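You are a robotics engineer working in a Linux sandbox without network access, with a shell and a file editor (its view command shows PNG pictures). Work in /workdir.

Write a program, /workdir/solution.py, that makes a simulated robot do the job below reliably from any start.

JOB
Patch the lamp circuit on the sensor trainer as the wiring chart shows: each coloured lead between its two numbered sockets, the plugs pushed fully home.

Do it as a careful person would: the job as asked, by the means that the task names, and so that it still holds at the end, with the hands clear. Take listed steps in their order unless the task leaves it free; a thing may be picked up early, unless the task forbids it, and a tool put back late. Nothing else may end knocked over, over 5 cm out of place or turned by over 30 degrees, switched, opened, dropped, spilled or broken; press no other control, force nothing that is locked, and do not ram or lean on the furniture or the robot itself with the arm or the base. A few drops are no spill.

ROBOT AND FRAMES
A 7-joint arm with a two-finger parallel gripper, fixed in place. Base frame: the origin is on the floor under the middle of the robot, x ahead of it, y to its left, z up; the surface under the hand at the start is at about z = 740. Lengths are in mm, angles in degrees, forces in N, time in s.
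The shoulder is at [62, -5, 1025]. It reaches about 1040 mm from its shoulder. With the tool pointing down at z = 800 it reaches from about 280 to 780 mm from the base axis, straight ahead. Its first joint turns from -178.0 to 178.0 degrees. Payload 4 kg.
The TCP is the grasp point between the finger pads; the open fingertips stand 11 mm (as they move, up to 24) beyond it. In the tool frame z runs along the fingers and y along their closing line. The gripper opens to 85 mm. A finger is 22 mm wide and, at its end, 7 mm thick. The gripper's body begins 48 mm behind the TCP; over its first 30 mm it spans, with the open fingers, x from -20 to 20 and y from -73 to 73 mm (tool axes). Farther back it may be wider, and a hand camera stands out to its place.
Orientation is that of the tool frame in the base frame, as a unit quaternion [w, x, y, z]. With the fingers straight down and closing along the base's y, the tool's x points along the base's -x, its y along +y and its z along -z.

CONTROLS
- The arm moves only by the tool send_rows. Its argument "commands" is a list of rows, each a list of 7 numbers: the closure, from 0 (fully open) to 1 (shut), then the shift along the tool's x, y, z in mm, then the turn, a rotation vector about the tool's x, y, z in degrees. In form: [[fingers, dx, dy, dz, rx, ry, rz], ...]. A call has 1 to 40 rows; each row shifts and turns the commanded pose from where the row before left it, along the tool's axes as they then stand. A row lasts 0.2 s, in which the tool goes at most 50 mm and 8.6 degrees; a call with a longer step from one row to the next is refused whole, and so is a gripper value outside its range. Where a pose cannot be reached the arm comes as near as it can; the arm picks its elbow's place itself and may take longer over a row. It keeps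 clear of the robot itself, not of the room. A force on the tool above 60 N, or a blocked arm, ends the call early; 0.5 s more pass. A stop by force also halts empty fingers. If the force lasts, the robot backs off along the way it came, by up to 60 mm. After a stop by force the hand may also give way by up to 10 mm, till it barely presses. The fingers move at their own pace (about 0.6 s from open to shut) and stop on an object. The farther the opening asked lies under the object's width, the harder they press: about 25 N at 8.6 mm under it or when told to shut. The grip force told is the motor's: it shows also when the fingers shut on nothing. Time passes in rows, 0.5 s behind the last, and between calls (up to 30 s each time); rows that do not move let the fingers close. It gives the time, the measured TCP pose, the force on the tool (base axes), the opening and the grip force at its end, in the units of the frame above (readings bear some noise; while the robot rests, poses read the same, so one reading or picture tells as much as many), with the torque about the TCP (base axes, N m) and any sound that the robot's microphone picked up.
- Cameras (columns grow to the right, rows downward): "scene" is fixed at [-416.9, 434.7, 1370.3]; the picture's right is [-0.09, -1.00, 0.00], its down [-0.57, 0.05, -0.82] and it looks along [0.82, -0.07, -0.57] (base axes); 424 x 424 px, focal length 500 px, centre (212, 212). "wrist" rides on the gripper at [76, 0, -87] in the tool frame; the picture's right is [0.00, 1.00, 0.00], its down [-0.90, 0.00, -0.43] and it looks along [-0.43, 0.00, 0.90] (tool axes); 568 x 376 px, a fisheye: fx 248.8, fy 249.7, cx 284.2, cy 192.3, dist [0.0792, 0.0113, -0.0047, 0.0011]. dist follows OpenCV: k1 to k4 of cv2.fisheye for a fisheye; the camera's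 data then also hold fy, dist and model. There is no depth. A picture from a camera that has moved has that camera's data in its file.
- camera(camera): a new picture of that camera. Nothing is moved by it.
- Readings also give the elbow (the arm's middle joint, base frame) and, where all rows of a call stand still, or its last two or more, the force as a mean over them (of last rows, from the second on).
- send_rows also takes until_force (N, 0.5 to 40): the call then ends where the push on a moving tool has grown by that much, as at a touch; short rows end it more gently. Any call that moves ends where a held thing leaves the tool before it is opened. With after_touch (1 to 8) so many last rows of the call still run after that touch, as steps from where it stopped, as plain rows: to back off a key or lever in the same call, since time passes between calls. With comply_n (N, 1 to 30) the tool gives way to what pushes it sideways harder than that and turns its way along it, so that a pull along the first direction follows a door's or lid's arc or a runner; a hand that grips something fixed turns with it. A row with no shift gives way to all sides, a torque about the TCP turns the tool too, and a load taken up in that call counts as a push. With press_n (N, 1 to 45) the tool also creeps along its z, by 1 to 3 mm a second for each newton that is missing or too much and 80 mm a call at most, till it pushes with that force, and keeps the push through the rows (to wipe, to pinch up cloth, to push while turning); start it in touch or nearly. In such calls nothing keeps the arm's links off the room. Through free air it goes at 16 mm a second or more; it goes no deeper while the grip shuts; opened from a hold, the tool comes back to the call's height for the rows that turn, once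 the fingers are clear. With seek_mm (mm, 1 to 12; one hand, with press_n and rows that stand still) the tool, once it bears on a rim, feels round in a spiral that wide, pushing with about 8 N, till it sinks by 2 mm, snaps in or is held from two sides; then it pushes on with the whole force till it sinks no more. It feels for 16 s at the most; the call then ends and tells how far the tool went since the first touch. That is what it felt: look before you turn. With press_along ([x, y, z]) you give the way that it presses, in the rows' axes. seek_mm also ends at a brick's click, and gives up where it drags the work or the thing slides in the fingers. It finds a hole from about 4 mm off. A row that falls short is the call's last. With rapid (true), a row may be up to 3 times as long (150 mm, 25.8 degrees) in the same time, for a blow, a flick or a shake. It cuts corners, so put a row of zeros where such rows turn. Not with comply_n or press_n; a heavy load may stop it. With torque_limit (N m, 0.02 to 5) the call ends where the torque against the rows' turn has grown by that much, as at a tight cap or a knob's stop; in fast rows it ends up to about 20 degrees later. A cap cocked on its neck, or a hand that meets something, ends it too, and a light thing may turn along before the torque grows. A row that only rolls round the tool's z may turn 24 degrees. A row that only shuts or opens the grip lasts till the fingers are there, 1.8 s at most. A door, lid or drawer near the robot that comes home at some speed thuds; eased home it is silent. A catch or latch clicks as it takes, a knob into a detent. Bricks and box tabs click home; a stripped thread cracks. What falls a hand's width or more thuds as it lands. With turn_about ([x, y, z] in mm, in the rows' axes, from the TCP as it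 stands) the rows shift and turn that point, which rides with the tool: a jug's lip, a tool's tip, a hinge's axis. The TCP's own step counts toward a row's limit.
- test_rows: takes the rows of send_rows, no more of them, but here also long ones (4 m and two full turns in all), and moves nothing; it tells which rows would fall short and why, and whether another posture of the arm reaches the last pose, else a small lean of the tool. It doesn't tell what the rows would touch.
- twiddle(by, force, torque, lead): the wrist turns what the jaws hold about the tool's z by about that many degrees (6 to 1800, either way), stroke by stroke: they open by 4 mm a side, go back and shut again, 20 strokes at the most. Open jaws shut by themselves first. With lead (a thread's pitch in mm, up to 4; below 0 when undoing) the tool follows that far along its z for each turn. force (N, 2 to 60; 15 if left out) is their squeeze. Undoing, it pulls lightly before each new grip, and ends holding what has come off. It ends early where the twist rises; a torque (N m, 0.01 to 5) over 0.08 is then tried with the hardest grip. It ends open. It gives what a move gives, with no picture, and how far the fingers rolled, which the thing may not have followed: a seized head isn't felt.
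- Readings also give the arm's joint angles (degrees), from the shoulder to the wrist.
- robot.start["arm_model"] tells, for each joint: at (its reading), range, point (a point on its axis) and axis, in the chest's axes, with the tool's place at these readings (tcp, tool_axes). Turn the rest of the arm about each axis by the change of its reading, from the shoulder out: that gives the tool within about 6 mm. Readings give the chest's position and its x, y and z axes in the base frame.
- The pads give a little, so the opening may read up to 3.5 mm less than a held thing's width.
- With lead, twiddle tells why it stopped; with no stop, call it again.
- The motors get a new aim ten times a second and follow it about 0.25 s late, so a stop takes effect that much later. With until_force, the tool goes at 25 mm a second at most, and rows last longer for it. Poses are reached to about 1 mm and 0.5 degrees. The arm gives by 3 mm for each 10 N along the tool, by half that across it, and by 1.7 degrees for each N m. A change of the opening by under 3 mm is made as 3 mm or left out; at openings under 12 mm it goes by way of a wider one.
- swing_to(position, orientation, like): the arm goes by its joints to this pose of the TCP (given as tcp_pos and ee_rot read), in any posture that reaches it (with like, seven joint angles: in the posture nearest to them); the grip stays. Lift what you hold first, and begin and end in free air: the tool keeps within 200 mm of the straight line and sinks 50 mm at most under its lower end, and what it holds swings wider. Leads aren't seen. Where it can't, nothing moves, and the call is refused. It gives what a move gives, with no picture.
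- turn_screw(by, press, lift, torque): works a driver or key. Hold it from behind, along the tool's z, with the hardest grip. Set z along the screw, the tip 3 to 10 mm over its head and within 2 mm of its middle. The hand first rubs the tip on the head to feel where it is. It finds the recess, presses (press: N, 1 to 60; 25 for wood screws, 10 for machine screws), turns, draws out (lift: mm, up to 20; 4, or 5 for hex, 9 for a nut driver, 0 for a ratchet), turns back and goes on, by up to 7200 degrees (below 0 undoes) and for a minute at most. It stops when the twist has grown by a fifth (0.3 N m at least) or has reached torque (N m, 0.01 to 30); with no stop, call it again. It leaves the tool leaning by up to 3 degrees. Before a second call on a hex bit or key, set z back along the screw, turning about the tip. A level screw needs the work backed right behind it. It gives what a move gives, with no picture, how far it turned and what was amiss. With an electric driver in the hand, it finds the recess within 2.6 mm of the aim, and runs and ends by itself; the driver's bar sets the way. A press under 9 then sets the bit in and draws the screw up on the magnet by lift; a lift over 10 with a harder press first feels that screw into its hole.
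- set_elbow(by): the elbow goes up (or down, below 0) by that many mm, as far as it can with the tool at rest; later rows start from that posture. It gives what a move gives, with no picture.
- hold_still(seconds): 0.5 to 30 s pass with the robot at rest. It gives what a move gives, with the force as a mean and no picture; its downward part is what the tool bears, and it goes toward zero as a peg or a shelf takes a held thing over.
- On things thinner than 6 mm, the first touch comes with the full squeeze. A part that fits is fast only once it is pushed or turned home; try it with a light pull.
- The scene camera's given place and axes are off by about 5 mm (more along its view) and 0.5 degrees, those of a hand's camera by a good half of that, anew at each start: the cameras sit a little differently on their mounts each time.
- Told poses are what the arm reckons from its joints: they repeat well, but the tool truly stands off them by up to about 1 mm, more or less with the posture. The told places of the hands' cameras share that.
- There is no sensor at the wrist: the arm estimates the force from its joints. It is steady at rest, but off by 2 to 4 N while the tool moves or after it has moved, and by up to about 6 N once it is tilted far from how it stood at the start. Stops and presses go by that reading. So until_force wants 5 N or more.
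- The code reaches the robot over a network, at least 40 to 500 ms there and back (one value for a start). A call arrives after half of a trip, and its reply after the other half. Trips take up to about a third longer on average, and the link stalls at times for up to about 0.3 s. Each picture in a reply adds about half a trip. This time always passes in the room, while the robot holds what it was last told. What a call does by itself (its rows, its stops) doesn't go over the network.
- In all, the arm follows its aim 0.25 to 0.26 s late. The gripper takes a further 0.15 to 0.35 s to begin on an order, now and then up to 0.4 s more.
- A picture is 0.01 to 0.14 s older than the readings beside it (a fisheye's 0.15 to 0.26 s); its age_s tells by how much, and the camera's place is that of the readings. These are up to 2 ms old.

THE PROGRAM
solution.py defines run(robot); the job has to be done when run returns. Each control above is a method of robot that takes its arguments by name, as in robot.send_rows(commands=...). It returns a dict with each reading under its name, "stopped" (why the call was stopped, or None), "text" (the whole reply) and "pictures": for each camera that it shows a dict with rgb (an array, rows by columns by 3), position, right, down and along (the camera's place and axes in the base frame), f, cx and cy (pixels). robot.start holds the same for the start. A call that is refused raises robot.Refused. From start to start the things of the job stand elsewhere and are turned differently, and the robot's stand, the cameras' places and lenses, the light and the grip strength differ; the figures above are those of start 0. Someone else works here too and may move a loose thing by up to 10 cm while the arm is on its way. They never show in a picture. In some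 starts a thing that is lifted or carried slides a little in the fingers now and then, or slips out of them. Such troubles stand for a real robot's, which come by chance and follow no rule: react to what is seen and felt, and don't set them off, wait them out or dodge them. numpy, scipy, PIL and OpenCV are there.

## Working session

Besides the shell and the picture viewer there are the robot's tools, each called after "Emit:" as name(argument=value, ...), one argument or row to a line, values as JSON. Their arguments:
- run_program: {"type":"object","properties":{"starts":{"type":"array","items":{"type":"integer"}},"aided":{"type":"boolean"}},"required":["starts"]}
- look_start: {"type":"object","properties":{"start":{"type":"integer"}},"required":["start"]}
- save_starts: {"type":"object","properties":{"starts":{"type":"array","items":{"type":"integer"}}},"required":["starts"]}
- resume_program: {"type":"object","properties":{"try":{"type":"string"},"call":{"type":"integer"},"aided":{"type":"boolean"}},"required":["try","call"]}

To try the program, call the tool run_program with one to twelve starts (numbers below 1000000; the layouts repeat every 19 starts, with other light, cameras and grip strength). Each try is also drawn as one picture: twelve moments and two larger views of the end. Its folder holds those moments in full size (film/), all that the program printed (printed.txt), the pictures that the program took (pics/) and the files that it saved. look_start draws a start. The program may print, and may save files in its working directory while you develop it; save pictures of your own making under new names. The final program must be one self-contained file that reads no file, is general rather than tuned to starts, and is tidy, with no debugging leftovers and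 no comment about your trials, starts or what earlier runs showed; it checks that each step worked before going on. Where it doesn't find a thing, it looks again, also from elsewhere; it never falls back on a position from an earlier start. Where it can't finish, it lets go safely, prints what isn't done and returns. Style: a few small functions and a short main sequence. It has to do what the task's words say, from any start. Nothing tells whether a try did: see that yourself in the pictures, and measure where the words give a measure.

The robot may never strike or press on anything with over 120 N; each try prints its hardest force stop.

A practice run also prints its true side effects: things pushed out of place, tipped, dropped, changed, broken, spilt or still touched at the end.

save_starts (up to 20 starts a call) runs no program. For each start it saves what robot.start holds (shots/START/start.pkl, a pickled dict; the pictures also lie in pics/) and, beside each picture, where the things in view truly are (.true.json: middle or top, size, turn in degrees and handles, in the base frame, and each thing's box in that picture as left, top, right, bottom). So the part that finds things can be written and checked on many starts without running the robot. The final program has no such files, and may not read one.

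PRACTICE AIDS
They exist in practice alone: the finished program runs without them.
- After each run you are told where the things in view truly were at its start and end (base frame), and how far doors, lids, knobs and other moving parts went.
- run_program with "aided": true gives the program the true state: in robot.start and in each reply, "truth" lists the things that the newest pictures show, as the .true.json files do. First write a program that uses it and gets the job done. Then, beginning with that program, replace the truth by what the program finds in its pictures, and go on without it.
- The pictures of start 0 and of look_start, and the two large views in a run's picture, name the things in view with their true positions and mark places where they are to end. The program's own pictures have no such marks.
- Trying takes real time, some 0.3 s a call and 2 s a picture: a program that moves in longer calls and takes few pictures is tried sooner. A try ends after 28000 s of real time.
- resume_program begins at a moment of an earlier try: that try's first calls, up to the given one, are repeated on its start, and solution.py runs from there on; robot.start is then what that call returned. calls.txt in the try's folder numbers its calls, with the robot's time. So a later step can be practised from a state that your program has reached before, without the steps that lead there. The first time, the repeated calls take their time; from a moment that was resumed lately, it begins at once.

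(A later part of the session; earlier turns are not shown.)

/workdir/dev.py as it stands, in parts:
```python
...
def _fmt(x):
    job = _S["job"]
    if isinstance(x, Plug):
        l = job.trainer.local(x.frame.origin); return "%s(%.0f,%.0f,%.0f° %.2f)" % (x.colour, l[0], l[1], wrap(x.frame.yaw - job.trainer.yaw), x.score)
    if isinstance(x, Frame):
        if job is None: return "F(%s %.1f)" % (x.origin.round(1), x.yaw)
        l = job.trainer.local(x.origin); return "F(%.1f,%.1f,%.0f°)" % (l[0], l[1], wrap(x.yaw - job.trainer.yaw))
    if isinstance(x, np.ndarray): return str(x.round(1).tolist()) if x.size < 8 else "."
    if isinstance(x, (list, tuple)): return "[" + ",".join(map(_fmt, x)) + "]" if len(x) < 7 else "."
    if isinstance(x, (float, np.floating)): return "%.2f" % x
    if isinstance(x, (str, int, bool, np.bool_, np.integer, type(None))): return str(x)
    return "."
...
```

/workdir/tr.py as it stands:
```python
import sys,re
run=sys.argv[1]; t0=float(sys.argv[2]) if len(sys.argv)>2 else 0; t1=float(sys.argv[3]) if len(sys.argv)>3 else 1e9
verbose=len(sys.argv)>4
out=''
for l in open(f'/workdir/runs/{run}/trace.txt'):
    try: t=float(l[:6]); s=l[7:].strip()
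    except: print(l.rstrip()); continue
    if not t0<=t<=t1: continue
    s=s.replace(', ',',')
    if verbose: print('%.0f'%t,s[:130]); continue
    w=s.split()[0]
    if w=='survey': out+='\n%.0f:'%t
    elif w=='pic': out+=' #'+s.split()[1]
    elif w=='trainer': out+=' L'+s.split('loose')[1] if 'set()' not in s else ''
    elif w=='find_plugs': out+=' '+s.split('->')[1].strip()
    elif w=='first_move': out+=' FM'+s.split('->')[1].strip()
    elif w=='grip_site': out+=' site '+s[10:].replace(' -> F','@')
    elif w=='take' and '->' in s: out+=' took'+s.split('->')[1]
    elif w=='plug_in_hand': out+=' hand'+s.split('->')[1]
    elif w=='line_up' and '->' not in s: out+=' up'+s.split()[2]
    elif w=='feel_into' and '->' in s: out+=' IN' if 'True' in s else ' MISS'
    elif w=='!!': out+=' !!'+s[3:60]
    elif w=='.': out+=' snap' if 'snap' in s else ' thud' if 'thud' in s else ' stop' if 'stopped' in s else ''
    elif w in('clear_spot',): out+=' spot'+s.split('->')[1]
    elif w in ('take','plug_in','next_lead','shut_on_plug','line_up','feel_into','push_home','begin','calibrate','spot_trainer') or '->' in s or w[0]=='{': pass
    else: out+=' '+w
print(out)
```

```bash
cd /workdir && python3 - <<'E'
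s=open('dev.py').read()
s=s.replace("if isinstance(x, np.ndarray): return","if isinstance(x, np.ndarray) and x.dtype == bool and x.size == 1: return str(bool(x))\n    if isinstance(x, np.ndarray): return")
open('dev.py','w').write(s)
open('tr.py','w').write('''import sys,re
run=sys.argv[1]; t0=float(sys.argv[2]) if len(sys.argv)>2 else 0; t1=float(sys.argv[3]) if len(sys.argv)>3 else 1e9
verbose=len(sys.argv)>4
out=''; incarry=False
for l in open(f'/workdir/runs/{run}/trace.txt'):
    try: t=float(l[:6]); s=l[7:].strip()
    except: continue
    if not t0<=t<=t1 or not s: continue
    s=s.replace(', ',',')
    if verbose: print('%.0f'%t,s[:130]); continue
    w=s.split()[0]
    if w=='survey': out+='\\n%.0f:'%t; incarry=False
    elif w=='pic': out+=' #'+s.split()[1]
    elif w=='trainer': out+=' L'+s.split('loose')[1] if 'set()' not in s else ''
    elif w=='find_plugs': out+=' '+s.split('->')[1].strip()
    elif w=='lies_ready': out+=' rdy' if 'True' in s else ''
    elif w=='next_carry': out+=' C'+s.split('->')[1].strip()
    elif w in('plug_site','bight_site'): out+=' site'+s.split('->')[1].strip()
    elif w=='take' and '->' in s: out+=' took'+s.split('->')[1]
    elif w=='plug_in_hand': out+=' hand'+s.split('->')[1]
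    elif w=='line_up' and '->' not in s: out+=' up'+s.split()[2]
    elif w=='feel_into' and '->' in s: out+=' IN' if 'True' in s else ' MISS'
    elif w=='!!': out+=' !!'+s[3:60]
    elif w=='pinch_cable': incarry=True; out+=' pinch'
    elif w=='.': out+=' snap' if 'snap' in s else ' thud' if 'thud' in s else ' stop' if 'stopped' in s or 'touch' in s else ''; out+=(' g'+s.split('gap')[1].split()[0] if incarry and float(s.split('gap')[1].split()[0])<15 else '')
    elif w in('clear_spot',): out+=' spot'+s.split('->')[1]
    elif w in ('take','plug_in','next_lead','shut_on_plug','line_up','feel_into','push_home','begin','calibrate','spot_trainer','carry') or '->' in s or w[0]=='{': pass
    else: out+=' '+w
print(out)
''')
E
for r in 38 40 41 42; do echo == $r; python3 tr.py 006_start$r; done
```

```text
== 38
 #0 #1 #2
18: #3 [blue(19,-73,13° 0.85),blue(76,-59,16° 0.73)] C[blue,[-96.5,-72.0]] #4 site[174,F(35.3,-182.3,144°)] pinch stop g0.0 !!pinch_cable the fingers shut on 0.0 mm,not on one cable let_go
44: #5 [blue(20,-74,12° 0.84),blue(76,-60,16° 0.72)] C[blue,[-96.5,-72.0]] #6 site[178,F(39.9,-176.3,144°)] pinch stop g0.0 !!pinch_cable the fingers shut on 0.0 mm,not on one cable let_go
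70: #7 [blue(20,-74,12° 0.83),blue(76,-59,16° 0.73)] rdy #8 site[4,F(20.0,-78.7,14°),[]] took [[3.5,0.0,19.5],True] up1 #9 #10 hand [1.9,0.1,19.5] IN snap
117: #11 [blue(26,-58,-38° 0.82)] #12 site[4,F(23.5,-62.4,-39°),[]] took [[3.9,0.0,19.5],True] up3 #13 #14 hand [3.6,0.1,19.5] IN snap
156: #15 [black(-149,-120,40° 0.58)] C[black,[24.5,-90.0]] #16 site[150,F(-50.2,-236.9,-26°)] pinch g2.7 g2.7 g2.7 g2.7 g2.7 g2.7 put_down
210: #17 [black(13,-111,-4° 0.87),black(76,-89,-11° 0.74)] rdy #18 site[4,F(12.8,-115.3,-4°),[]] took [[4.0,0.0,19.2],True] up2 #19 #20 hand [2.6,0.3,19.2] IN snap
253: #21 [black(29,-94,-64° 0.90)] #22 site[4,F(25.7,-95.9,-62°),[]] took [[4.1,0.0,20.6],True] up6 #23 #24 hand [2.2,-0.0,20.6] IN snap
292: #25 [red(98,-140,8° 0.84),red(149,-140,8° 0.73)] rdy #26 site[4,F(97.1,-143.6,8°),[]] took [[3.6,0.0,18.3],True] up4 #27 #28 hand [2.2,-0.0,18.3] IN snap
336: #29 [red(119,-123,-76° 0.84)] #30 site[4,F(115.7,-124.4,-74°),[]] took [[4.0,0.0,19.7],True] up8 #31 #32 hand [2.8,0.1,19.7] IN snap
376: #33 [green(201,-124,-14° 0.72),green(260,-139,-14° 0.70)] C[green,[171.5,-84.0]] #34 site[118,F(167.8,-233.0,10°)] pinch stop g3.2 g2.7 g2.4 g1.6 g0.8 !!carry the green lead has slipped out of the fingers let_go
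422: #35 [green(148,-114,45° 0.73),green(182,-99,-12° 0.71)] rdy #36 site[4,F(149.2,-115.9,44°),[]] took [[2.6,0.0,19.3],True] up5 #37 #38 hand [1.5,0.3,19.3] IN snap
466: #39 [green(85,-99,-70° 0.64)] #40 site[58,F(29.8,-117.4,-76°),.] pinch stop g3.2
491: #41 [green(32,-110,-82° 0.79)] #42 site[10,F(22.1,-112.0,-81°),.] took [[10.8,0.0,20.4],False] spot [144.0,-104.0] put_down stop !!put_down a move was stopped: stopped in row 10: the force let_go put_down
535: #43 [green(33,-99,-70° 0.82)] #44 site[4,F(29.2,-100.8,-70°),[]] took [[4.2,0.0,20.1],True] up9 #45 #46 hand [4.0,0.3,20.1] IN snap
576: #47 [purple(-221,-133,22° 0.73),purple(-169,-110,20° 0.79)] C[purple,[221.5,-90.0]] #48 site[162,F(-137.9,-243.3,124°)] pinch g3.2 g3.2 g3.2 g2.7 g2.7 g2.7 put_down
641: #49 [purple(198,-97,-4° 0.75),purple(259,-94,0° 0.73)] C[purple,[191.5,-120.0]] #50 site[182,F(197.2,-220.8,-131°)] pinch stop g3.2 g3.2 g3.2 g3.2 g3.2 g3.2 put_down
698: #51 [purple(100,-134,38° 0.89),purple(193,-139,4° 0.74)] Traceback
== 40
 #0 #1 #2 #3
20: #4 [blue(-60,-99,7° 0.74),blue(-1,-90,8° 0.84)] rdy #5 site[4,F(-59.5,-103.1,8°),[]] took [[3.6,0.0,19.7],True] up1 #6 #7 hand [3.0,-0.5,19.7] IN snap
60: #8 [blue(-15,-84,-52° 0.86)] #9 site[4,F(-17.7,-86.1,-52°),[]] took [[3.4,0.0,19.6],True] up3 #10 #11 hand [3.5,-0.6,19.6] IN snap
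99: #12 [black(-206,-142,40° 0.65),black(-157,-107,40° 0.68)] C[black,[-29.5,-138.0]] #13 site[154,F(-96.0,-223.6,137°)] pinch stop g2.9 g2.9 g2.9 g2.9 g2.9 g2.9 put_down
152: #14 [black(-55,-152,-4° 0.78),black(23,-156,-10° 0.86)] rdy #15 site[4,F(-55.4,-156.1,-3°),[]] took [[2.8,0.0,20.2],True] up2 #16 #17 hand [2.1,-0.7,20.2] IN snap
192: #18 [black(16,-142,-76° 0.79)] #19 site[4,F(12.2,-143.5,-73°),[32]] took [[4.5,0.0,19.5],True] up6 #20 #21 hand [3.7,-0.5,19.5] IN snap
233: #22 [red(36,-100,22° 0.90),red(92,-79,22° 0.75)] rdy #23 site[4,F(37.3,-103.7,21°),[]] took [[3.4,0.0,20.1],True] up4 #24 #25 hand [2.9,-0.6,20.1] IN snap
272: #26 [red(79,-72,-44° 0.80)] #27 site[4,F(75.8,-75.3,-44°),[]] took [[3.9,0.0,19.4],True] up8 #28 #29 hand [4.4,-0.9,19.4] IN snap
309: #30 [green(146,-144,28° 0.68),green(198,-117,28° 0.68)] rdy #31 site[4,F(146.4,-145.3,28°),[]] took [[4.6,0.0,19.1],True] up5 #32 #33 hand [4.0,-0.5,19.1] IN snap
352: #34 [green(152,-107,-70° 0.73)] #35 site[4,F(147.4,-107.7,-67°),[]] took [[4.0,0.0,19.1],True] up9 #36 #37 hand [3.3,-0.6,19.1] IN snap
390: #38 [purple(-286,42,-24° 0.73)] C[purple,[227.5,-84.0]] #39 site[154,F(-298.9,-94.9,84°)] pinch stop g2.9 g1.2 g0.5 !!carry the purple lead has slipped out of the fingers let_go
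444: #40 [purple(177,-117,-6° 0.73),purple(227,-114,-10° 0.73)] C[purple,[227.5,-102.0]] #41 site[178,F(156.8,-230.2,-156°)] pinch stop g2.9 g2.4 g1.9 g1.9 g1.7 g1.7 put_down
502: #42 [purple(163,-120,31° 0.73),purple(221,-131,11° 0.74)] rdy #43 site[4,F(163.6,-120.9,29°),[]] took [[4.8,0.0,20.0],True] up7 #44 #45 hand [3.6,-0.6,20.0] IN snap
544: #46 [purple(200,-109,-68° 0.76)] #47 site[4,F(196.1,-111.0,-64°),[32]] took [[4.9,0.0,19.5],True] up10 #48 #49 hand [4.7,-0.4,19.5] IN snap
583: #50
== 41
 #0 #1 #2
17: #3 [blue(-42,-85,-1° 0.77),blue(17,-89,-4° 0.79)] C[red,[191.5,-72.0]] [red(70,-133,-28° 0.83),red(123,-145,-28° 0.76)] #4 site[162,F(39.3,-258.2,-119°)] pinch g3.2 g2.9 g1.1 g0.8 !!carry the red lead has slipped out of the fingers let_go
66: #5 [blue(-42,-86,-1° 0.77),blue(17,-89,-4° 0.78)] rdy #6 site[4,F(-41.9,-90.4,-1°),[]] took [[4.6,0.0,19.6],True] up1 #7 #8 hand [4.0,-0.1,19.6] IN snap
107: #9 [blue(-2,-85,-56° 0.78)] #10 site[4,F(-4.6,-87.0,-54°),[]] took [[5.0,0.0,19.9],True] up3 #11 #12 hand [4.4,0.0,19.9] IN snap
146: #13 [black(-143,-97,12° 0.72),black(-85,-90,14° 0.75)] C[black,[42.5,-108.0]] #14 site[154,F(-92.7,-224.2,-77°)] pinch g3.2 g2.9 g2.5 g2.1 g2.1 g2.1 put_down
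202: #15 [black(14,-119,-4° 0.87),black(79,-122,-3° 0.72)] Traceback
== 42
 #0 #1 #2
19: #3 [blue(-52,-91,12° 0.74),blue(8,-83,7° 0.82)] C[blue,[-84.5,-78.0]] #4 site[154,F(-4.0,-224.9,86°)] pinch stop g2.4 g2.4 g2.4 g2.4 g2.4 g2.4 put_down
79: #5 [blue(-118,-84,-2° 0.70),blue(-26,-98,-8° 0.83)] rdy #6 site[4,F(-118.9,-88.7,-0°),[]] took [[5.1,0.0,20.0],True] up1 #7 #8 hand [3.7,-0.1,20.0] IN snap
120: #9 [blue(-31,-93,-49° 0.86)] #10 site[4,F(-34.1,-95.9,-49°),[]] took [[3.9,0.0,20.4],True] up3 #11 #12 hand [2.8,0.1,20.4] IN snap
160: #13 [black(-31,-183,9° 0.78),black(28,-172,10° 0.84)] rdy #14 site[4,F(-30.2,-186.0,8°),[]] took [[3.0,0.0,19.9],True] up2 #15 #16 hand [1.7,0.4,19.9] IN snap
204: #17 [black(20,-154,-83° 0.75)] #18 site[4,F(15.6,-154.0,-80°),[]] took [[5.4,0.0,20.4],True] up6 #19 #20 hand [4.7,0.2,20.4] IN snap
248: #21 [red(120,-137,16° 0.75),red(177,-129,24° 0.71)] C[red,[92.5,-108.0]] #22 site[162,F(191.7,-256.8,102°)] pinch g3.1 g2.4 g1.6 g0.8 !!carry the red lead has slipped out of the fingers let_go
291: #23 [red(61,-102,174° 0.88),red(124,-105,171° 0.77)] C[red,[116.5,-78.0]] #24 site[70,F(143.0,-36.8,155°)] pinch g1.9 g2.9 g2.9 g2.9 g2.9 g2.9 put_down
354: #25 [red(84,-73,-62° 0.86),red(113,-99,-39° 0.76)] rdy #26 site[4,F(80.2,-75.0,-60°),[]] took [[5.0,0.0,19.3],True] up4 #27 #28 hand [3.7,0.1,19.3] IN snap
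400: #29 [red(110,-94,-58° 0.78)] #30 site[4,F(105.3,-96.4,-56°),[]] took [[3.0,0.0,19.7],True] up8 #31 #32 hand [2.3,-0.2,19.7] IN snap
441: #33 [green(217,-158,-4° 0.68),green(248,-141,-10° 0.71)] rdy #34 site[4,F(217.5,-161.2,-4°),[]] took [[2.6,0.0,19.2],True] up5 #35 #36 hand [1.4,0.3,19.2] IN snap
490: #37 [green(167,-149,-88° 0.71)] #38 site[4,F(161.3,-148.5,-83°),[]] took [[4.1,0.0,20.1],True] up9 #39 #40 hand [3.7,0.1,20.1] IN snap
532: #41 [purple(-218,-104,20° 0.74),purple(-165,-84,25° 0.77)] C[purple,[227.5,-102.0]] #42 site[154,F(-144.3,-220.8,111°)] pinch g3.1 g3.1 g2.9 g2.9 g2.9 g2.9 put_down
598: #43 [purple(193,-112,0° 0.74),purple(268,-115,-1° 0.72)] C[purple,[197.5,-138.0]] #44 site[154,F(226.1,-244.6,-87°)] pinch stop g3.1 g3.1 g2.9 g2.9 g2.9 g2.9 put_down
656: #45 [purple(166,-150,-2° 0.73),purple(236,-150,-0° 0.70)] rdy #46 site[6,F(166.2,-155.1,-4°),[]] took [[4.2,0.0,20.2],True] up7 #47 #48 hand [2.8,0.1,20.2] IN snap
702: #49 [purple(223,-137,-80° 0.76)] #50 site[6,F(215.7,-137.3,-76°),[]] took [[6.4,0.0,19.6],True] up10 #51 #52 hand [5.9,0.0,19.6] IN snap
743: #53
```

```bash
cd /workdir && for r in 43 45 47 48; do echo == $r; python3 tr.py 006_start$r | sed -e 's/ took \[\[[^]]*\],True\]//; s/ hand \[[^]]*\]//'; done
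```

```text
== 43
 #0 #1 #2
16: #3 [blue(-103,-152,42° 0.77),blue(-55,-115,36° 0.72)] C[blue,[-66.5,-72.0]] #4 site[166,F(-7.7,-246.3,-68°)] pinch stop g3.0 g3.0 g2.2 g2.2 g2.2 g1.9 put_down
73: #5 [blue(-130,-81,18° 0.85),blue(-43,-77,6° 0.73)] C[blue,[-54.5,-72.0]] #6 site[154,F(-66.0,-210.0,-83°)] pinch stop g3.0 g3.0 g3.0 g3.0 g3.0 g3.0 put_down
126: #7 [blue(-98,-81,-1° 0.73),blue(-8,-96,-6° 0.84)] rdy #8 site[4,F(-98.7,-84.1,-0°),[]] up1 #9 #10 IN snap
164: #11 [blue(-15,-90,-50° 0.83)] #12 site[4,F(-17.8,-92.4,-51°),[]] up3 #13 #14 spot [-36.0,-110.0] put_down
205: #15 [blue(-35,-96,-38° 0.84)] #16 site[4,F(-37.2,-98.9,-38°),[]] up3 #17 #18 IN snap
241: #19 [black(-142,-82,18° 0.71)] C[black,[6.5,-72.0]] #20 site[154,F(-130.8,-217.7,107°)] pinch stop g3.0 g2.2 g2.2 g1.9 g1.9 g1.1 put_down stop g0.7
295: #21 [black(-29,-83,0° 0.90),black(48,-88,-4° 0.80)] rdy #22 site[4,F(-29.0,-87.6,0°),[]] up2 #23 #24 IN snap
333: #25 [black(55,-92,-40° 0.76)] #26 site[94,F(-10.8,-160.1,-56°),[]] pinch stop g1.5
356: #27 [black(-28,-220,-112° 0.71)] #28 site[4,F(-34.8,-217.4,-112°),.] took [[3.9,0.0,19.7],False] spot [24.0,-110.0] put_down
392: #29 [black(-1,-91,-27° 0.88)] #30 site[90,F(-52.7,-164.6,-39°),[]] pinch stop g1.5
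415: #31 [black(-87,-198,167° 0.68)] #32 site[58,F(-68.6,-141.7,156°),[-24]] pinch stop g0.0 !!pinch_cable the fingers shut on 0.0 mm,not on one cable let_go
438: #33 [black(-101,-185,-178° 0.67)] #34 site[4,F(-101.8,-180.0,178°),[]] up6 #35 #36 IN snap
483: #37 [red(-67,-171,44° 0.79),red(67,-119,-2° 0.86)] rdy #38 site[4,F(-64.6,-173.2,44°),[]] up4 #39 #40 IN snap
520: #41 [red(60,-109,-54° 0.85)] #42 site[4,F(56.8,-111.1,-54°),[]] up8 #43 #44 spot [72.0,-110.0] put_down
560: #45 [red(74,-97,-38° 0.85)] #46 site[4,F(71.2,-100.8,-36°),[]] up8 #47 #48 IN snap
593: #49 [green(112,-111,16° 0.71),green(170,-97,15° 0.68)] rdy #50 site[4,F(113.1,-113.9,14°),[]] up5 #51 #52 IN snap
632: #53 [green(148,-87,-58° 0.69)] #54 site[4,F(143.7,-91.3,-60°),[]] up9 #55 #56 IN snap
666: #57 [purple(-309,-90,-27° 0.68),purple(-254,-115,-30° 0.67)] Traceback
== 45
 #0 #1 #2
18: #3 [blue(-55,-63,-2° 0.79),blue(6,-68,-6° 0.88)] C[blue,[-24.5,-120.0]] #4 site[154,F(-40.3,-200.2,-98°)] pinch g2.7 g1.6 g1.2 g0.8 !!carry the blue lead has slipped out of the fingers let_go
60: #5 [blue(-6,-124,127° 0.87),blue(20,-137,111° 0.82)] C[blue,[-18.5,-72.0]] #6 site[154,F(121.8,-58.0,-144°)] pinch g2.0 g2.0 g2.0 g2.0 g1.6 g2.0 put_down
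126: #7 [blue(-72,-101,12° 0.76),blue(25,-76,2° 0.85)] C[blue,[-18.5,-78.0]] #8 site[154,F(0.2,-216.4,97°)] pinch g3.1 g2.7 g2.7 g2.7 g2.7 g2.7 put_down
184: #9 [blue(-60,-94,4° 0.75),blue(19,-88,2° 0.91)] #10 site[4,F(-59.5,-98.6,6°),[]] up1 #11 #12 IN snap
229: #13 [blue(1,-84,-56° 0.90)] #14 site[4,F(-3.4,-87.0,-56°),[]] up3 #15 #16 IN snap
272: #17 [black(-151,-64,-7° 0.70)] C[black,[-23.5,-84.0]] #18 site[62,F(-100.7,-136.3,-4°)] pinch stop g2.7 stop g2.7 !!carry a move was stopped: stopped in row 6: the force on  let_go put_down
313: #19 [black(-148,-66,-10° 0.71),black(-89,-77,-6° 0.68)] C[black,[-29.5,-96.0]] #20 !!bight_site the hand has no room at the lead let_go
323: #21 [black(-148,-65,-12° 0.72),black(-89,-77,-4° 0.69)] C[black,[-29.5,-108.0]] #22 !!bight_site the hand has no room at the lead let_go
333: #23 [black(-150,-64,-6° 0.70),black(-89,-77,-4° 0.70)] #24 site[4,F(-148.7,-69.4,-12°),[]] up2 #25 #26 IN snap
372: #27 [black(-87,-74,-3° 0.79)] #28 site[90,F(-97.4,-164.3,-23°),.] pinch stop g3.1 stop g2.7 !!take a move was stopped: stopped in row 6: the force on t let_go
397: #29 [black(-85,-147,-64° 0.81)] #30 site[4,F(-88.4,-149.5,-64°),[]] up6 #31 #32 IN snap
442: #33 [red(48,-97,8° 0.92),red(105,-90,10° 0.78)] rdy #34 site[4,F(48.7,-100.9,8°),[]] up4 #35 #36 IN snap
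485: #37 [red(93,-82,-52° 0.86)] #38 site[4,F(89.2,-84.5,-51°),[]] up8 #39 #40 IN snap
526: #41 [green(154,-145,-18° 0.71),green(206,-161,-19° 0.70)] rdy #42 site[4,F(150.0,-149.3,-14°),[]] up5 #43 #44 IN snap
571: #45 [green(156,-143,-86° 0.73)] #46 site[4,F(151.7,-142.5,-82°),[]] up9 #47 #48 IN snap
613: #49 [purple(-266,-54,-12° 0.74),purple(-210,-66,-8° 0.74)] C[purple,[227.5,-102.0]] #50 site[154,F(-266.7,-190.3,-95°)] pinch g3.1 g2.7 g2.3 g2.3 g2.3 g2.3 put_down
686: #51 [purple(191,-116,-0° 0.74),purple(272,-111,-10° 0.73)] rdy #52 site[4,F(190.9,-120.0,-1°),[]] up7 #53 #54 IN snap
733: #55 [purple(230,-108,-71° 0.74)] #56 site[4,F(223.9,-110.0,-67°),[32]] up10 #57 #58 IN snap
778: #59
== 47
 #0 #1 #2
17: #3 [blue(-75,-106,2° 0.75),blue(-16,-102,4° 0.84)] rdy #4 site[4,F(-75.9,-109.5,4°),[]] up1 #5 #6 IN snap
60: #7 [blue(-27,-94,-50° 0.90)] #8 site[4,F(-29.0,-96.5,-51°),[]] up3 #9 #10 IN snap
99: #11 [black(-200,-141,0° 0.68),black(-138,-144,-6° 0.63)] C[black,[12.5,-72.0]] #12 site[114,F(-207.1,-259.9,31°)] pinch g3.3 g3.3 g3.3 g3.3 g3.3 g3.3 put_down
161: #13 [black(-52,-59,16° 0.87),black(-4,-83,18° 0.93)] rdy #14 site[4,F(-50.2,-63.8,16°),[]] up2 #15 #16 IN snap
200: #17 [black(-14,-69,-36° 0.94)] #18 site[4,F(-16.1,-72.7,-36°),[]] up6 #19 #20 IN snap
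239: #21 [red(25,-134,24° 0.93),red(82,-124,12° 0.87)] rdy #22 site[4,F(25.8,-137.1,24°),[]] up4 #23 #24 IN snap
279: #25 [red(76,-107,-57° 0.86)] #26 site[4,F(72.3,-109.1,-56°),[]] up8 #27 #28 IN snap
318: #29 [green(130,-100,20° 0.72),green(184,-78,23° 0.71)] rdy #30 site[4,F(129.5,-104.8,23°),[]] up5 #31 #32 IN snap
360: #33 [green(144,-78,-57° 0.75)] #34 site[4,F(139.8,-81.2,-54°),[]] up9 #35 #36 IN snap
398: #37 [purple(-297,-88,-3° 0.72),purple(-238,-89,-2° 0.73)] C[purple,[281.5,-96.0]] #38 site[154,F(-273.6,-222.7,85°)] pinch g3.3 g3.3 g2.9 g2.9 g2.4 g2.4 put_down
470: #39 [purple(242,-105,4° 0.74),purple(316,-111,2° 0.70)] C[purple,[281.5,-144.0]] #40 site[154,F(275.7,-240.9,-92°)] pinch g3.3 g3.3 g2.9 g2.9 g2.9 g2.9 put_down
524: #41 [purple(244,-153,-0° 0.71),purple(324,-160,-8° 0.66)] rdy #42 site[4,F(243.4,-157.5,-1°),[]] up7 #43 #44 IN snap
569: #45 [purple(233,-150,-88° 0.77)] #46 site[-10,F(241.4,-149.4,-83°),[-8,-6]] took [[-9.4,0.0,19.5],False] spot [180.0,-110.0] put_down
602: #47 [purple(175,-109,-35° 0.75)] #48 site[4,F(172.7,-113.8,-36°),[]] up10 #49 #50 IN snap
639: #51
== 48
 #0 #1 #2
17: #3 [blue(-71,-111,4° 0.68),blue(-12,-104,4° 0.74)] rdy #4 site[4,F(-71.6,-115.1,6°),[]] up1 #5 #6 IN snap
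57: #7 [blue(-23,-95,-52° 0.77)] #8 site[4,F(-26.9,-98.0,-54°),[]] up3 #9 #10 IN snap
94: #11 [black(-126,-116,18° 0.63)] C[black,[-23.5,-150.0]] #12 site[126,F(-155.0,-251.1,48°)] pinch g3.3 g2.7 g2.7 g2.7 g2.7 g2.7 put_down
148: #13 [black(-97,-145,34° 0.69),black(-28,-164,22° 0.76)] C[black,[-29.5,-132.0]] #14 site[90,F(8.3,-246.2,22°)] pinch stop g3.3 g2.7 g2.7 g2.7 g2.7 g2.7 put_down
201: #15 [black(-32,-120,-33° 0.76),black(-14,-125,-12° 0.76)] rdy #16 site[6,F(-35.7,-125.5,-32°),[]] stop !!take the fingers shut on 0.0 mm,not on a plug let_go
219: #17 [black(-32,-120,-34° 0.77),black(-15,-125,-10° 0.76)] #18 site[14,F(-40.1,-132.3,-32°),[16,18]] stop !!take the fingers shut on 0.0 mm,not on a plug let_go
237: #19 [black(-32,-120,-34° 0.71),black(-15,-125,-9° 0.73)] rdy #20 site[38,F(-52.3,-152.4,-33°),[14,16,18]] pinch stop g2.7
258: #21 [black(-53,-148,-25° 0.80),black(-16,-133,-6° 0.87)] rdy #22 site[-4,F(-51.2,-143.6,-24°),[]] took [[-4.9,0.0,19.7],False] spot [-54.0,-110.0] put_down
288: #23 [black(-54,-115,-4° 0.76),black(-15,-135,2° 0.81)] rdy #24 site[4,F(-54.1,-118.8,-4°),[]] up2 #25 #26 IN snap
325: #27 [black(-20,-120,-52° 0.79)] #28 site[4,F(-24.1,-122.8,-51°),[]] up6 #29 #30 IN snap
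362: #31 [red(38,-89,32° 0.91),red(90,-57,30° 0.80)] rdy #32 site[4,F(40.0,-92.7,32°),[28,30,32]] up4 #33 #34 IN snap
400: #35 [red(67,-62,-33° 0.85)] #36 site[4,F(64.3,-65.6,-32°),[]] up8 #37 #38 IN snap
434: #39 [green(146,-123,-16° 0.69),green(203,-142,-17° 0.64)] rdy #40 site[4,F(145.4,-128.2,-18°),[]] up5 #41 #42 IN snap
474: #43 [green(157,-133,-82° 0.67)] #44 site[4,F(151.6,-132.2,-78°),[]] up9 #45 #46 IN snap
510: #47 [purple(-276,-93,4° 0.72),purple(-216,-88,4° 0.74)] C[purple,[245.5,-84.0]] #48 site[154,F(-236.0,-223.9,95°)] pinch stop g3.3 g2.7 g2.4 g2.4 g2.4 g2.4 put_down
578: #49 [purple(212,-91,-2° 0.74),purple(284,-96,0° 0.70)] rdy #50 site[4,F(211.9,-96.4,-3°),[]] up7 #51 #52 IN snap
620: #53 [purple(229,-101,-68° 0.72)] #54 site[4,F(222.7,-103.4,-64°),[]] up10 #55 #56 IN snap
657: #57
```

```bash
cd /workdir && for r in 50 51 52 55; do echo == $r; python3 tr.py 006_start$r | sed -e 's/ took \[\[[^]]*\],True\]//; s/ hand \[[^]]*\]//'; done
```

```text
== 50
 #0 #1 #2
16: #3 [blue(-30,-106,12° 0.74),blue(31,-105,10° 0.80)] rdy #4 site[4,F(-28.7,-110.5,8°),[]] up1 #5 #6 IN snap
58: #7 [blue(34,-74,-56° 0.80)] #8 site[-10,F(42.7,-69.7,-56°),[]] took [[-11.3,0.0,22.6],False] spot [-48.0,-74.0] put_down
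90: #9 [blue(-48,-76,-19° 0.74)] #10 site[4,F(-50.0,-81.0,-17°),[]] up3 #11 #12 IN snap
124: #13 [black(-127,-93,8° 0.65)] C[black,[90.5,-72.0]] #14 !!bight_site the hand has no room at the lead let_go
133: #15 [black(-127,-92,8° 0.64)] C[black,[90.5,-72.0]] #16 !!bight_site the hand has no room at the lead let_go
141: #17 [black(-123,-93,0° 0.66)] C[black,[90.5,-72.0]] #18 site[62,F(-182.6,-162.2,-8°)] pinch stop g0.0 !!pinch_cable the fingers shut on 0.0 mm,not on one cable let_go
159: #19 [black(-123,-93,0° 0.68)] #20 site[4,F(-124.1,-98.6,4°),[]] up2 #21 #22 IN snap
194: #23 [black(-201,-80,8° 0.68)] #24 site[4,F(-201.7,-86.6,10°),[]] up6 #25 #26 IN snap
236: #27 [red(35,-82,-80° 0.87),red(48,-130,-68° 0.82)] C[red,[92.5,-84.0]] #28 site[114,F(-72.2,-105.6,-42°)] pinch stop g3.1 g3.1 g3.1 g3.1 g3.1 g3.1 put_down
290: #29 [red(14,-83,24° 0.89),red(86,-84,12° 0.75)] C[red,[92.5,-84.0]] #30 site[154,F(86.0,-214.0,-95°)] pinch g2.7 g2.3 g0.8 !!carry the red lead has slipped out of the fingers let_go
325: #31 [red(86,-47,112° 0.72),red(111,-96,-160° 0.76)] C[red,[92.5,-84.0]] #32 !!bight_site the hand has no room at the lead let_go
339: #33 [red(87,-46,112° 0.74),red(111,-96,-162° 0.75)] #34 !!plug_site the hand has no room at the lead let_go
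352: #35 [red(87,-46,112° 0.73),red(111,-96,-161° 0.75)] C[red,[92.5,-84.0]] #36 !!bight_site the hand has no room at the lead let_go
366: #37 [red(87,-46,112° 0.74),red(112,-96,-161° 0.75)] C[red,[92.5,-84.0]] #38 !!bight_site the hand has no room at the lead let_go
380: #39 [red(87,-46,112° 0.75),red(112,-96,-161° 0.72)] C[red,[92.5,-84.0]] #40 !!bight_site the hand has no room at the lead let_go
395: #41 [red(87,-46,112° 0.74),red(112,-96,-160° 0.74)] #42 !!plug_site the hand has no room at the lead let_go
408: #43 [red(87,-46,112° 0.73),red(111,-96,-162° 0.73)] C[red,[92.5,-84.0]] #44 !!bight_site the hand has no room at the lead let_go
421: #45 [red(87,-46,112° 0.72),red(112,-96,-160° 0.75)] C[red,[92.5,-84.0]] #46 !!bight_site the hand has no room at the lead let_go
436: #47 [red(87,-46,112° 0.75),red(111,-96,-161° 0.75)] C[red,[92.5,-84.0]] #48 !!bight_site the hand has no room at the lead let_go
451: #49 [red(87,-46,112° 0.74),red(112,-96,-161° 0.75)] #50 !!plug_site the hand has no room at the lead let_go
464: #51 [green(168,-63,7° 0.70),green(229,-58,5° 0.68)] rdy #52 site[4,F(169.2,-67.9,5°),[]] up5 #53 #54 IN snap
507: #55 [green(151,-87,-50° 0.69)] #56 site[62,F(101.8,-126.6,-48°),[]] pinch g2.3
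528: #57 [green(106,-130,-60° 0.71)] #58 site[38,F(72.3,-148.0,-62°),[-6,-4,-2,0]] pinch g2.3 stop g2.3 !!take a move was stopped: stopped in row 1: the force on t let_go
549: #59 [green(102,-128,-60° 0.69)] #60 site[16,F(87.7,-137.9,-62°),[-4,-2,0,2,4]] took [[16.2,0.0,19.6],False] spot [84.0,-182.0] put_down
581: #61 [green(92,-164,-44° 0.72)] #62 site[4,F(87.7,-166.9,-40°),[]] up9 #63 #64 !!plug_in_hand no green plug is seen pin first in the finge let_go put_down
626: #65 [green(90,-158,-33° 0.70)] #66 site[2,F(87.3,-160.1,-30°),[]] up9 #67 #68 IN snap
666: #69 [purple(-149,-161,116° 0.74),purple(-147,-184,96° 0.80)] C[purple,[227.5,-102.0]] #70 site[154,F(-15.6,-145.3,179°)] pinch g2.0 g2.0 g2.0 g2.0 g2.0 g2.0 put_down
725: #71 [purple(188,-107,5° 0.73),purple(248,-113,4° 0.70)] rdy #72 site[4,F(188.3,-110.9,4°),[]] up7 #73 #74 IN snap
765: #75 [purple(217,-105,-71° 0.78)] #76 site[4,F(211.7,-106.0,-65°),[]] up10 #77 #78 IN snap
802: #79
== 51
 #0 #1 #2
16: #3 [blue(-106,-70,-20° 0.72),blue(-48,-83,-18° 0.79)] rdy #4 site[4,F(-107.9,-73.9,-18°),[]] up1 #5 #6 IN snap
54: #7 [blue(-51,-80,-33° 0.80)] #8 site[4,F(-53.0,-83.4,-33°),[]] up3 #9 #10 IN snap
90: #11 [black(-226,-79,9° 0.65),black(-166,-72,17° 0.73)] C[black,[-35.5,-90.0]] #12 site[154,F(-164.6,-202.3,102°)] pinch g2.8 g2.8 g2.8 g2.8 g2.8 g2.8 put_down
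144: #13 [black(-62,-100,-2° 0.80),black(14,-113,-6° 0.84)] rdy #14 site[4,F(-62.9,-103.2,-3°),[]] up2 #15 #16 IN snap
181: #17 [black(-4,-101,-50° 0.87)] #18 site[4,F(-6.9,-103.4,-50°),[]] up6 #19 #20 IN snap
217: #21 [red(36,-113,31° 0.92),red(88,-81,30° 0.87)] rdy #22 site[4,F(37.8,-116.6,31°),[]] up4 #23 #24 IN snap
260: #25 [red(73,-75,-40° 0.90)] #26 site[4,F(69.8,-78.9,-39°),[]] up8 #27 #28 IN snap
295: #29 [green(136,-164,24° 0.72),green(192,-141,23° 0.69)] rdy #30 site[4,F(136.5,-166.0,22°),[]] up5 #31 #32 IN snap
336: #33 [green(157,-124,-78° 0.72)] #34 site[4,F(151.8,-125.1,-76°),[]] up9 #35 #36 IN snap
374: #37 [purple(-275,5,10° 0.69)] C[purple,[227.5,-90.0]] #38 site[154,F(-218.5,-121.4,105°)] pinch g3.2 g2.8 g2.8 g2.8 g2.8 g2.8 put_down
440: #39 [purple(199,-98,-2° 0.75),purple(270,-102,-0° 0.73)] rdy #40 site[4,F(199.9,-102.8,-4°),[]] up7 #41 #42 IN snap
482: #43 [purple(229,-102,-68° 0.77)] #44 site[38,F(194.6,-117.3,-64°),[]] pinch g2.4
504: #45 [purple(194,-117,-67° 0.77)] #46 site[6,F(187.0,-120.0,-62°),[]] up10 #47 #48 IN snap
542: #49
== 52
 #0 #1 #2
16: #3 [blue(-46,-50,2° 0.77),blue(16,-52,-2° 0.86)] rdy #4 site[4,F(-44.6,-55.5,-1°),[]] up1 #5 #6 IN snap
55: #7 [blue(8,-49,-36° 0.84)] #8 site[4,F(4.6,-53.9,-38°),[]] up3 #9 #10 IN snap
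93: #11 [black(-143,-99,18° 0.74)] C[black,[-11.5,-72.0]] #12 !!bight_site the hand has no room at the lead let_go
101: #13 [black(-143,-99,16° 0.72),black(-109,-70,10° 0.57)] C[black,[-11.5,-72.0]] #14 !!bight_site the hand has no room at the lead let_go
110: #15 [black(-143,-98,17° 0.71),black(-109,-71,10° 0.58)] C[black,[-11.5,-72.0]] #16 !!bight_site the hand has no room at the lead let_go
118: #17 [black(-143,-99,18° 0.73),black(-12,-237,-52° 0.57)] #18 site[4,F(-140.1,-103.7,12°),[]] up2 #19 #20 IN snap
152: #21 #22 [black(-99,-106,-153° 0.64)] #23 !!take the black plug is not where it was seen let_go
167: #24 #25 [black(-118,-70,30° 0.66)] #26 site[-10,F(-117.2,-69.7,22°),.] stop !!take the fingers shut on 0.0 mm,not on a plug let_go
192: #27 [black(-109,-71,22° 0.60)] #28 site[-12,F(-111.9,-59.8,14°),.] stop !!take the fingers shut on 0.0 mm,not on a plug let_go
209: #29 [black(-109,-54,4° 0.62)] #30 site[-6,F(-109.8,-58.8,12°),.] stop !!take the fingers shut on 0.0 mm,not on a plug let_go
227: #31 [black(-114,-57,12° 0.67)] #32 site[-6,F(-115.4,-52.2,16°),.] stop !!take a move was stopped: stopped in row 6: the force on t let_go
240: #33 [black(-113,-57,12° 0.66)] #34 site[-6,F(-115.0,-52.1,15°),.] stop !!take the fingers shut on 0.0 mm,not on a plug let_go
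259: #35 [black(-113,-58,12° 0.66)] #36 site[2,F(-112.5,-60.7,15°),.] stop !!take the fingers shut on 0.0 mm,not on a plug let_go
277: #37 [black(-110,-55,8° 0.67)] #38 site[2,F(-109.5,-58.3,12°),.] stop !!take the fingers shut on 0.0 mm,not on a plug let_go
294: #39 [red(-102,-81,20° 0.73),red(49,-126,-42° 0.85)] C[red,[26.5,-78.0]] #40 site[158,F(-57.6,-222.9,-110°)] pinch g3.2 g2.8 g2.8 g2.8 g2.8 g2.4 put_down
347: #41 [red(-19,-90,2° 0.92),red(57,-93,4° 0.88)] rdy #42 site[4,F(-18.2,-94.3,2°),[]] up4 #43 #44 IN snap
384: #45 [red(55,-86,-38° 0.89)] #46 site[4,F(51.9,-89.5,-36°),[]] up8 #47 #48 IN snap
419: #49 [green(101,-69,4° 0.72),green(164,-67,-4° 0.69)] C[green,[171.5,-84.0]] #50 site[154,F(133.1,-199.7,88°)] pinch stop g3.2 g3.2 g3.2 g3.2 g3.2 g3.2 put_down
472: #51 [green(137,-97,4° 0.70),green(202,-101,4° 0.67)] rdy #52 site[4,F(137.5,-100.6,2°),[]] up5 #53 #54 IN snap
512: #55 [green(150,-101,-64° 0.69)] #56 site[4,F(144.5,-103.3,-66°),[]] up9 #57 #58 IN snap
547: #59 [purple(-255,-78,-24° 0.69),purple(-200,-102,-24° 0.72)] Traceback
== 55
 #0 #1 #2
16: #3 [blue(-67,-68,-26° 0.70),blue(-13,-92,-24° 0.82)] rdy #4 site[4,F(-70.1,-72.3,-22°),[]] up1 #5 #6 IN snap
56: #7 [blue(-17,-87,-52° 0.85)] #8 site[4,F(-20.5,-90.1,-52°),[]] up3 #9 #10 IN snap
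95: #11 [black(-227,-40,-28° 0.63)] C[black,[-29.5,-72.0]] #12 site[154,F(-263.6,-172.0,-110°)] pinch stop g3.1 g2.9 g0.8 !!carry the black lead has slipped out of the fingers let_go
138: #13 [black(-54,-104,4° 0.75),black(-1,-93,6° 0.89)] rdy #14 site[4,F(-54.5,-107.4,4°),[]] up2 #15 #16 IN snap
178: #17 [black(-10,-85,-44° 0.85)] #18 site[4,F(-12.5,-88.6,-44°),[]] up6 #19 #20 IN snap
215: #21 [red(36,-88,-25° 0.92),red(91,-115,-30° 0.79)] rdy #22 site[4,F(34.2,-92.1,-26°),[]] up4 #23 #24 IN snap
253: #25 [red(87,-108,-60° 0.85)] #26 site[4,F(82.9,-110.3,-59°),[]] up8 #27 #28 IN snap
291: #29 [green(135,-104,-18° 0.75),green(194,-119,-20° 0.69)] rdy #30 site[4,F(130.9,-109.3,-14°),[]] up5 #31 #32 IN snap
331: #33 [green(156,-113,-73° 0.71)] #34 site[4,F(150.3,-112.8,-70°),[]] up9 #35 #36 IN snap
369: #37 [purple(-297,50,16° 0.69),purple(-245,77,20° 0.62)] C[purple,[227.5,-102.0]] #38 site[154,F(-241.1,-72.6,104°)] pinch g3.1 g2.9 g2.9 g2.9 g2.3 g2.3 put_down
437: #39 [purple(184,-115,5° 0.73),purple(267,-112,2° 0.72)] rdy #40 site[4,F(182.9,-118.1,4°),[]] up7 #41 #42 IN snap
478: #43 [purple(233,-108,-70° 0.76)] #44 site[38,F(196.9,-121.7,-67°),[-12,-10]] pinch g2.9
502: #45 [purple(197,-119,-68° 0.72)] #46 site[-8,F(201.7,-115.6,-62°),[]] took [[-8.4,0.0,20.0],False] spot [216.0,-110.0] put_down
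534: #47 [purple(189,-88,-24° 0.75)] #48 site[4,F(186.3,-93.0,-24°),[]] up10 #49 #50 IN snap
573: #51
```

```bash
cd /workdir && python3 tr.py 006_start45 333 445 v | grep -v '^[0-9]* *pic' | head -70; ls runs/006_start45 runs/006_start45/film; cat t_h.py t_f.py t_log.py
```

```text
335 trainer [503.6 329.  803.2] 49.53 plugged [1,3] unsnapped [] loose set()
335 find_plugs black -> [black(-150,-64,-6° 0.70),black(-89,-77,-4° 0.70)]
335 plug_in black(-150,-64,-6° 0.70) 2
335 take black(-150,-64,-6° 0.70)
339 plug_site black(-148,-65,-12° 0.94) -> [4,F(-148.7,-69.4,-12°),[]]
354 take  -> [[4.1,0.0,19.6],True]
354 line_up black 2 [4.1,0.0,19.6]
359 plug_in_hand F(-129.5,-54.1,-90°) black 19.57 -> [2.2,0.7,19.6]
359 line_up  -> [2.2,0.7,19.6]
359 feel_into 2 [2.2,0.7,19.6]
361 . [-130.2  -36.5   -9.7] F [-0.5 -1.4  0.9] gap 10.9
362 . [-131.   -36.1  -10.9] F [ 0.1 -1.4  1.2] gap 10.9
364 . [-130.4  -31.2  -10.6] F [-0.7 -3.1  0.3] gap 10.9
365 . [-130.6  -26.8  -10.8] F [-1.1 -3.5 -0.6] gap 10.9
365 feel_into  -> True
365 push_home 2 [2.2,0.7,19.6]
367 . [-130.5  -18.8  -10.6] F [ -1.5 -10.6   2.4] gap 10.9  heard: snap
368 . [-130.5  -19.3  -10.9] F [-1.1  1.4 -1.9] gap 10.9
370 . [-130.6  -20.6  -11. ] F [-1.4 -1.2  0.2] gap 17.6
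372 . [-130.6  -19.8   59.3] F [-0.8 -0.4 -1.1] gap 17.6
372 survey
374 trainer [503.7 329.1 803.2] 49.53 plugged [1,2,3] unsnapped [] loose set()
374 find_plugs black -> [black(-87,-74,-3° 0.79)]
374 plug_in black(-87,-74,-3° 0.79) 6
374 take black(-87,-74,-3° 0.79)
378 plug_site black(-87,-75,-3° 0.86) -> [90,F(-97.4,-164.3,-23°),.]
378 pinch_cable F(-97.4,-164.3,-23°)
380 . [ -96.8 -164.    55.9] F [ 0.5 -0.5  1.3] gap 17.6
385 . [ -97.4 -164.6  -25.3] F [-0.3 -0.9  0. ] gap 17.6
387 . [ -97.1 -163.4  -39.2] F [-0.2 -0.8  0.5] gap 17.6 stopped in row 8: the force on the tool
388 . [ -97.  -163.5  -39.1] F [ 0.  -0.8  0.6] gap 17.6
390 . [ -97.3 -163.5  -39.3] F [-0.2 -0.8  1.1] gap 3.1
393 . [-120.4 -215.2  -35.1] F [-0.2  1.8  0.5] gap 2.7 stopped in row 6: the force on the tool
393 !! take a move was stopped: stopped in row 6: the force on the tool changed by as much as was asked; the commanded pose now lies o
393 let_go
397 survey
399 trainer [503.7 328.8 803.2] 49.52 plugged [1,2,3] unsnapped [] loose set()
399 find_plugs black -> [black(-85,-147,-64° 0.81)]
399 plug_in black(-85,-147,-64° 0.81) 6
399 take black(-85,-147,-64° 0.81)
404 plug_site black(-85,-148,-64° 0.97) -> [4,F(-88.4,-149.5,-64°),[]]
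418 take  -> [[4.0,0.0,20.4],True]
418 line_up black 6 [4.0,0.0,20.4]
428 plug_in_hand F(18.0,-55.0,-90°) black 20.42 -> [2.1,0.8,20.4]
428 line_up  -> [2.1,0.8,20.4]
428 feel_into 6 [2.1,0.8,20.4]
430 . [ 18.4 -36.1  -9.6] F [-1.2 -1.7  0.4] gap 10.9
431 . [ 17.3 -35.9  -9.5] F [-1.3 -1.1 -0.2] gap 10.9
433 . [ 17.4 -31.4 -10. ] F [-0.3 -2.5 -1.8] gap 10.9
434 . [ 17.4 -29.1  -9.7] F [-0.4 -6.9  1.2] gap 10.9
436 . [ 17.8 -25.2  -9.9] F [-0.9 -5.7  0.9] gap 10.9
436 feel_into  -> True
436 push_home 6 [2.1,0.8,20.4]
438 . [ 17.5 -18.5  -9.7] F [ -0.1 -10.1   3.1] gap 10.9  heard: snap
439 . [ 17.5 -18.8  -9.9] F [-0.  -1.5  0. ] gap 10.9
441 . [ 17.5 -18.8  -9.8] F [-0.1 -0.8  0.7] gap 17.6
442 . [ 17.8 -19.6  58.6] F [-1.1 -1.  -0.3] gap 17.6
442 survey
444 trainer [503.6 328.9 803.2] 49.54 plugged [1,2,3,6] unsnapped [] loose set()
444 find_plugs red -> [red(48,-97,8° 0.92),red(105,-90,10° 0.78)]
444 lies_ready [red(48,-97,8° 0.92),red(105,-90,10° 0.78)] -> True
444 plug_in red(48,-97,8° 0.92) 4
444 take red(48,-97,8° 0.92)

runs/006_start45:
calls.txt
film
film.png
log.pkl
pics
printed.txt
solution.py
trace.txt

runs/006_start45/film:
00_0s.png
01_23s.png
02_70s.png
03_106s.png
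04_138s.png
05_176s.png
06_250s.png
07_311s.png
08_387s.png
09_482s.png
10_669s.png
11_781s.png
from t_f import *
import json
ims=[]; LAY={}
for k in range(19):
    st=pickle.load(open(f'shots/{k}/start.pkl','rb')); v=View(st['pictures']['scene'])
    tr=search_trainer(v,WORKPLACE,450); LAY[k]=(tr.origin,tr.yaw)
    S=2.2; xs,ys=np.arange(-430,660,S),np.arange(200,-380,-S)
    im=v.plan(v.rgb,tr,xs,ys,-62).copy()
    P=tr.grid(xs,ys,-62)
    for z,c in ((765,(0,255,0)),(1095,(0,255,255))):
        x,y,zz=np.moveaxis(P*[1,1,0]+[0,0,z+WRIST]-SHOULDER,-1,0)
        im[np.abs(np.sqrt(x*x+y*y+zz*zz)-ARM_REACH)<1.2]=c
    for u in range(-400,700,100): im[-8:,int((u-xs[0])/S)]=255
    for n in range(-300,200,100): im[int((ys[0]-n)/S),:8]=255
    cv2.polylines(im,[np.int32((loop_between(WIR['blue'])-[xs[0],ys[0]])*[1,-1]/S)],False,(0,0,255),1)
    ims.append(lab(im,str(k)))
pickle.dump(LAY,open('lay.pkl','wb'))
sheet(ims,4,'v/s.png')
from t_log import *
import main as M, types, time
from main import *
WIR={"red":[4,8],"purple":[7,10],"green":[5,9],"black":[2,6],"blue":[1,3]}
def mkjob(e,tr=None,plugged=None):
    arm=Arm.__new__(Arm); arm.reading=e['reading']; arm.gap=0
    tr=tr or level(*e['tr'])
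    return Job(arm,tr,WIR,level(tr.world([-30,110,-62]),tr.yaw),plugged=dict(e['done'] if plugged is None else plugged))
def draw_site(v,job,table,plug,S=.4):
    cable=table.cable(plug); cl=table.clutter(plug,cable)
    try: site=grip_site(job,table,plug,cable,cl)
    except Trouble: site=None
    xs,ys=np.arange(-55,55,S),np.arange(50,-110,-S)
    im=v.plan(v.rgb,plug.frame,xs,ys).copy()
    c=table.at(cl,table.place(plug.frame.grid(xs,ys)))
    im=(im*(1-.5*c[...,None])+.5*c[...,None]*np.array([0,255,255])).astype(np.uint8)
    px=lambda P:np.int32(((plug.frame.local(P)[...,:2]-[xs[0],ys[0]])/[S,-S]).round())
    cv2.polylines(im,[px(plug.frame.world([[-5.5,-15,0],[5.5,-15,0],[5.5,15,0],[0,15,0],[0,31,0],[0,15,0],[-5.5,15,0]]))],True,(255,255,255),1)
    for f in cable: cv2.circle(im,tuple(map(int,px(f.origin))),1,(255,255,255),-1)
    if site:
        for s in (-1,1): cv2.polylines(im,[px(site.world([[9*s,-11,0],[16*s,-11,0],[16*s,11,0],[9*s,11,0]]))],True,(255,255,0),1)
    cr=[y for y in range(-24, 34, 2) if table.share(cl, plug.frame, 11, y - 2, y + 2) > 0.08]
    return lab(im,'%.2f %s'%(plug.score,(min(cr),max(cr)) if cr else ''))
if __name__=='__main__':
    ims=[]
    for r in ('004_start9','004_start2','004_start5'):
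        L=load(r)
        if r[-1]=='5': L=L[:9]
        for i,e in enumerate(L):
            if e['kind']=='survey':
                v=View(e['pic'],e['mount']); job=mkjob(e); t=time.time(); job.table=Table(v,job); c=next_lead(job)
                if c:
                    P=job.table.plugs(c); out=''
                    if len(job.empty(c))==2:
                        p,s,spot=first_move(job,P[:2]); out=(job.table.place(p.frame.origin).round(),s,spot)
                    print(r[4:],i,c,[(job.table.place(p.frame.origin).round().tolist(),round(p.score,2)) for p in P],out,round(time.time()-t,1))
            if e['kind']=='hover':
                v=View(e['pic'],e['mount']); job=mkjob(e); table=Table(v,job)
                p=min(table.plugs(e['colour']),key=lambda p:distance(p.frame.origin[:2],v.eye[:2]))
                ims.append(draw_site(v,job,table,p,.6))
    sheet(ims,8,'v/s.png')
import pickle,sys,numpy as np,cv2
from PIL import Image
def load(run): return pickle.load(open(f'/workdir/runs/{run}/log.pkl','rb'))
def sheet(ims,cols,out,scale=1):
    ims=[cv2.resize(i,None,fx=scale,fy=scale,interpolation=cv2.INTER_CUBIC) for i in ims]
    h=max(i.shape[0] for i in ims); w=max(i.shape[1] for i in ims)
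    rows=(len(ims)+cols-1)//cols; S=np.zeros((rows*h,cols*w,3),np.uint8)
    for k,i in enumerate(ims): S[k//cols*h:k//cols*h+i.shape[0],k%cols*w:k%cols*w+i.shape[1]]=i
    Image.fromarray(S).save(out)
def lab(im,t):
    im=np.ascontiguousarray(im).copy(); cv2.putText(im,t,(4,14),cv2.FONT_HERSHEY_SIMPLEX,.5,(0,0,0),3); cv2.putText(im,t,(4,14),cv2.FONT_HERSHEY_SIMPLEX,.5,(255,255,0),1); return im
if __name__=='__main__':
    L=load(sys.argv[1])
    if len(sys.argv)==2: print([(i,e['kind']) for i,e in enumerate(L)])
    else: sheet([lab(L[int(i)]['pic']['rgb'],f"{i} {L[int(i)]['kind']}") for i in sys.argv[4:]],int(sys.argv[2]),'v/s.png',float(sys.argv[3]))
```

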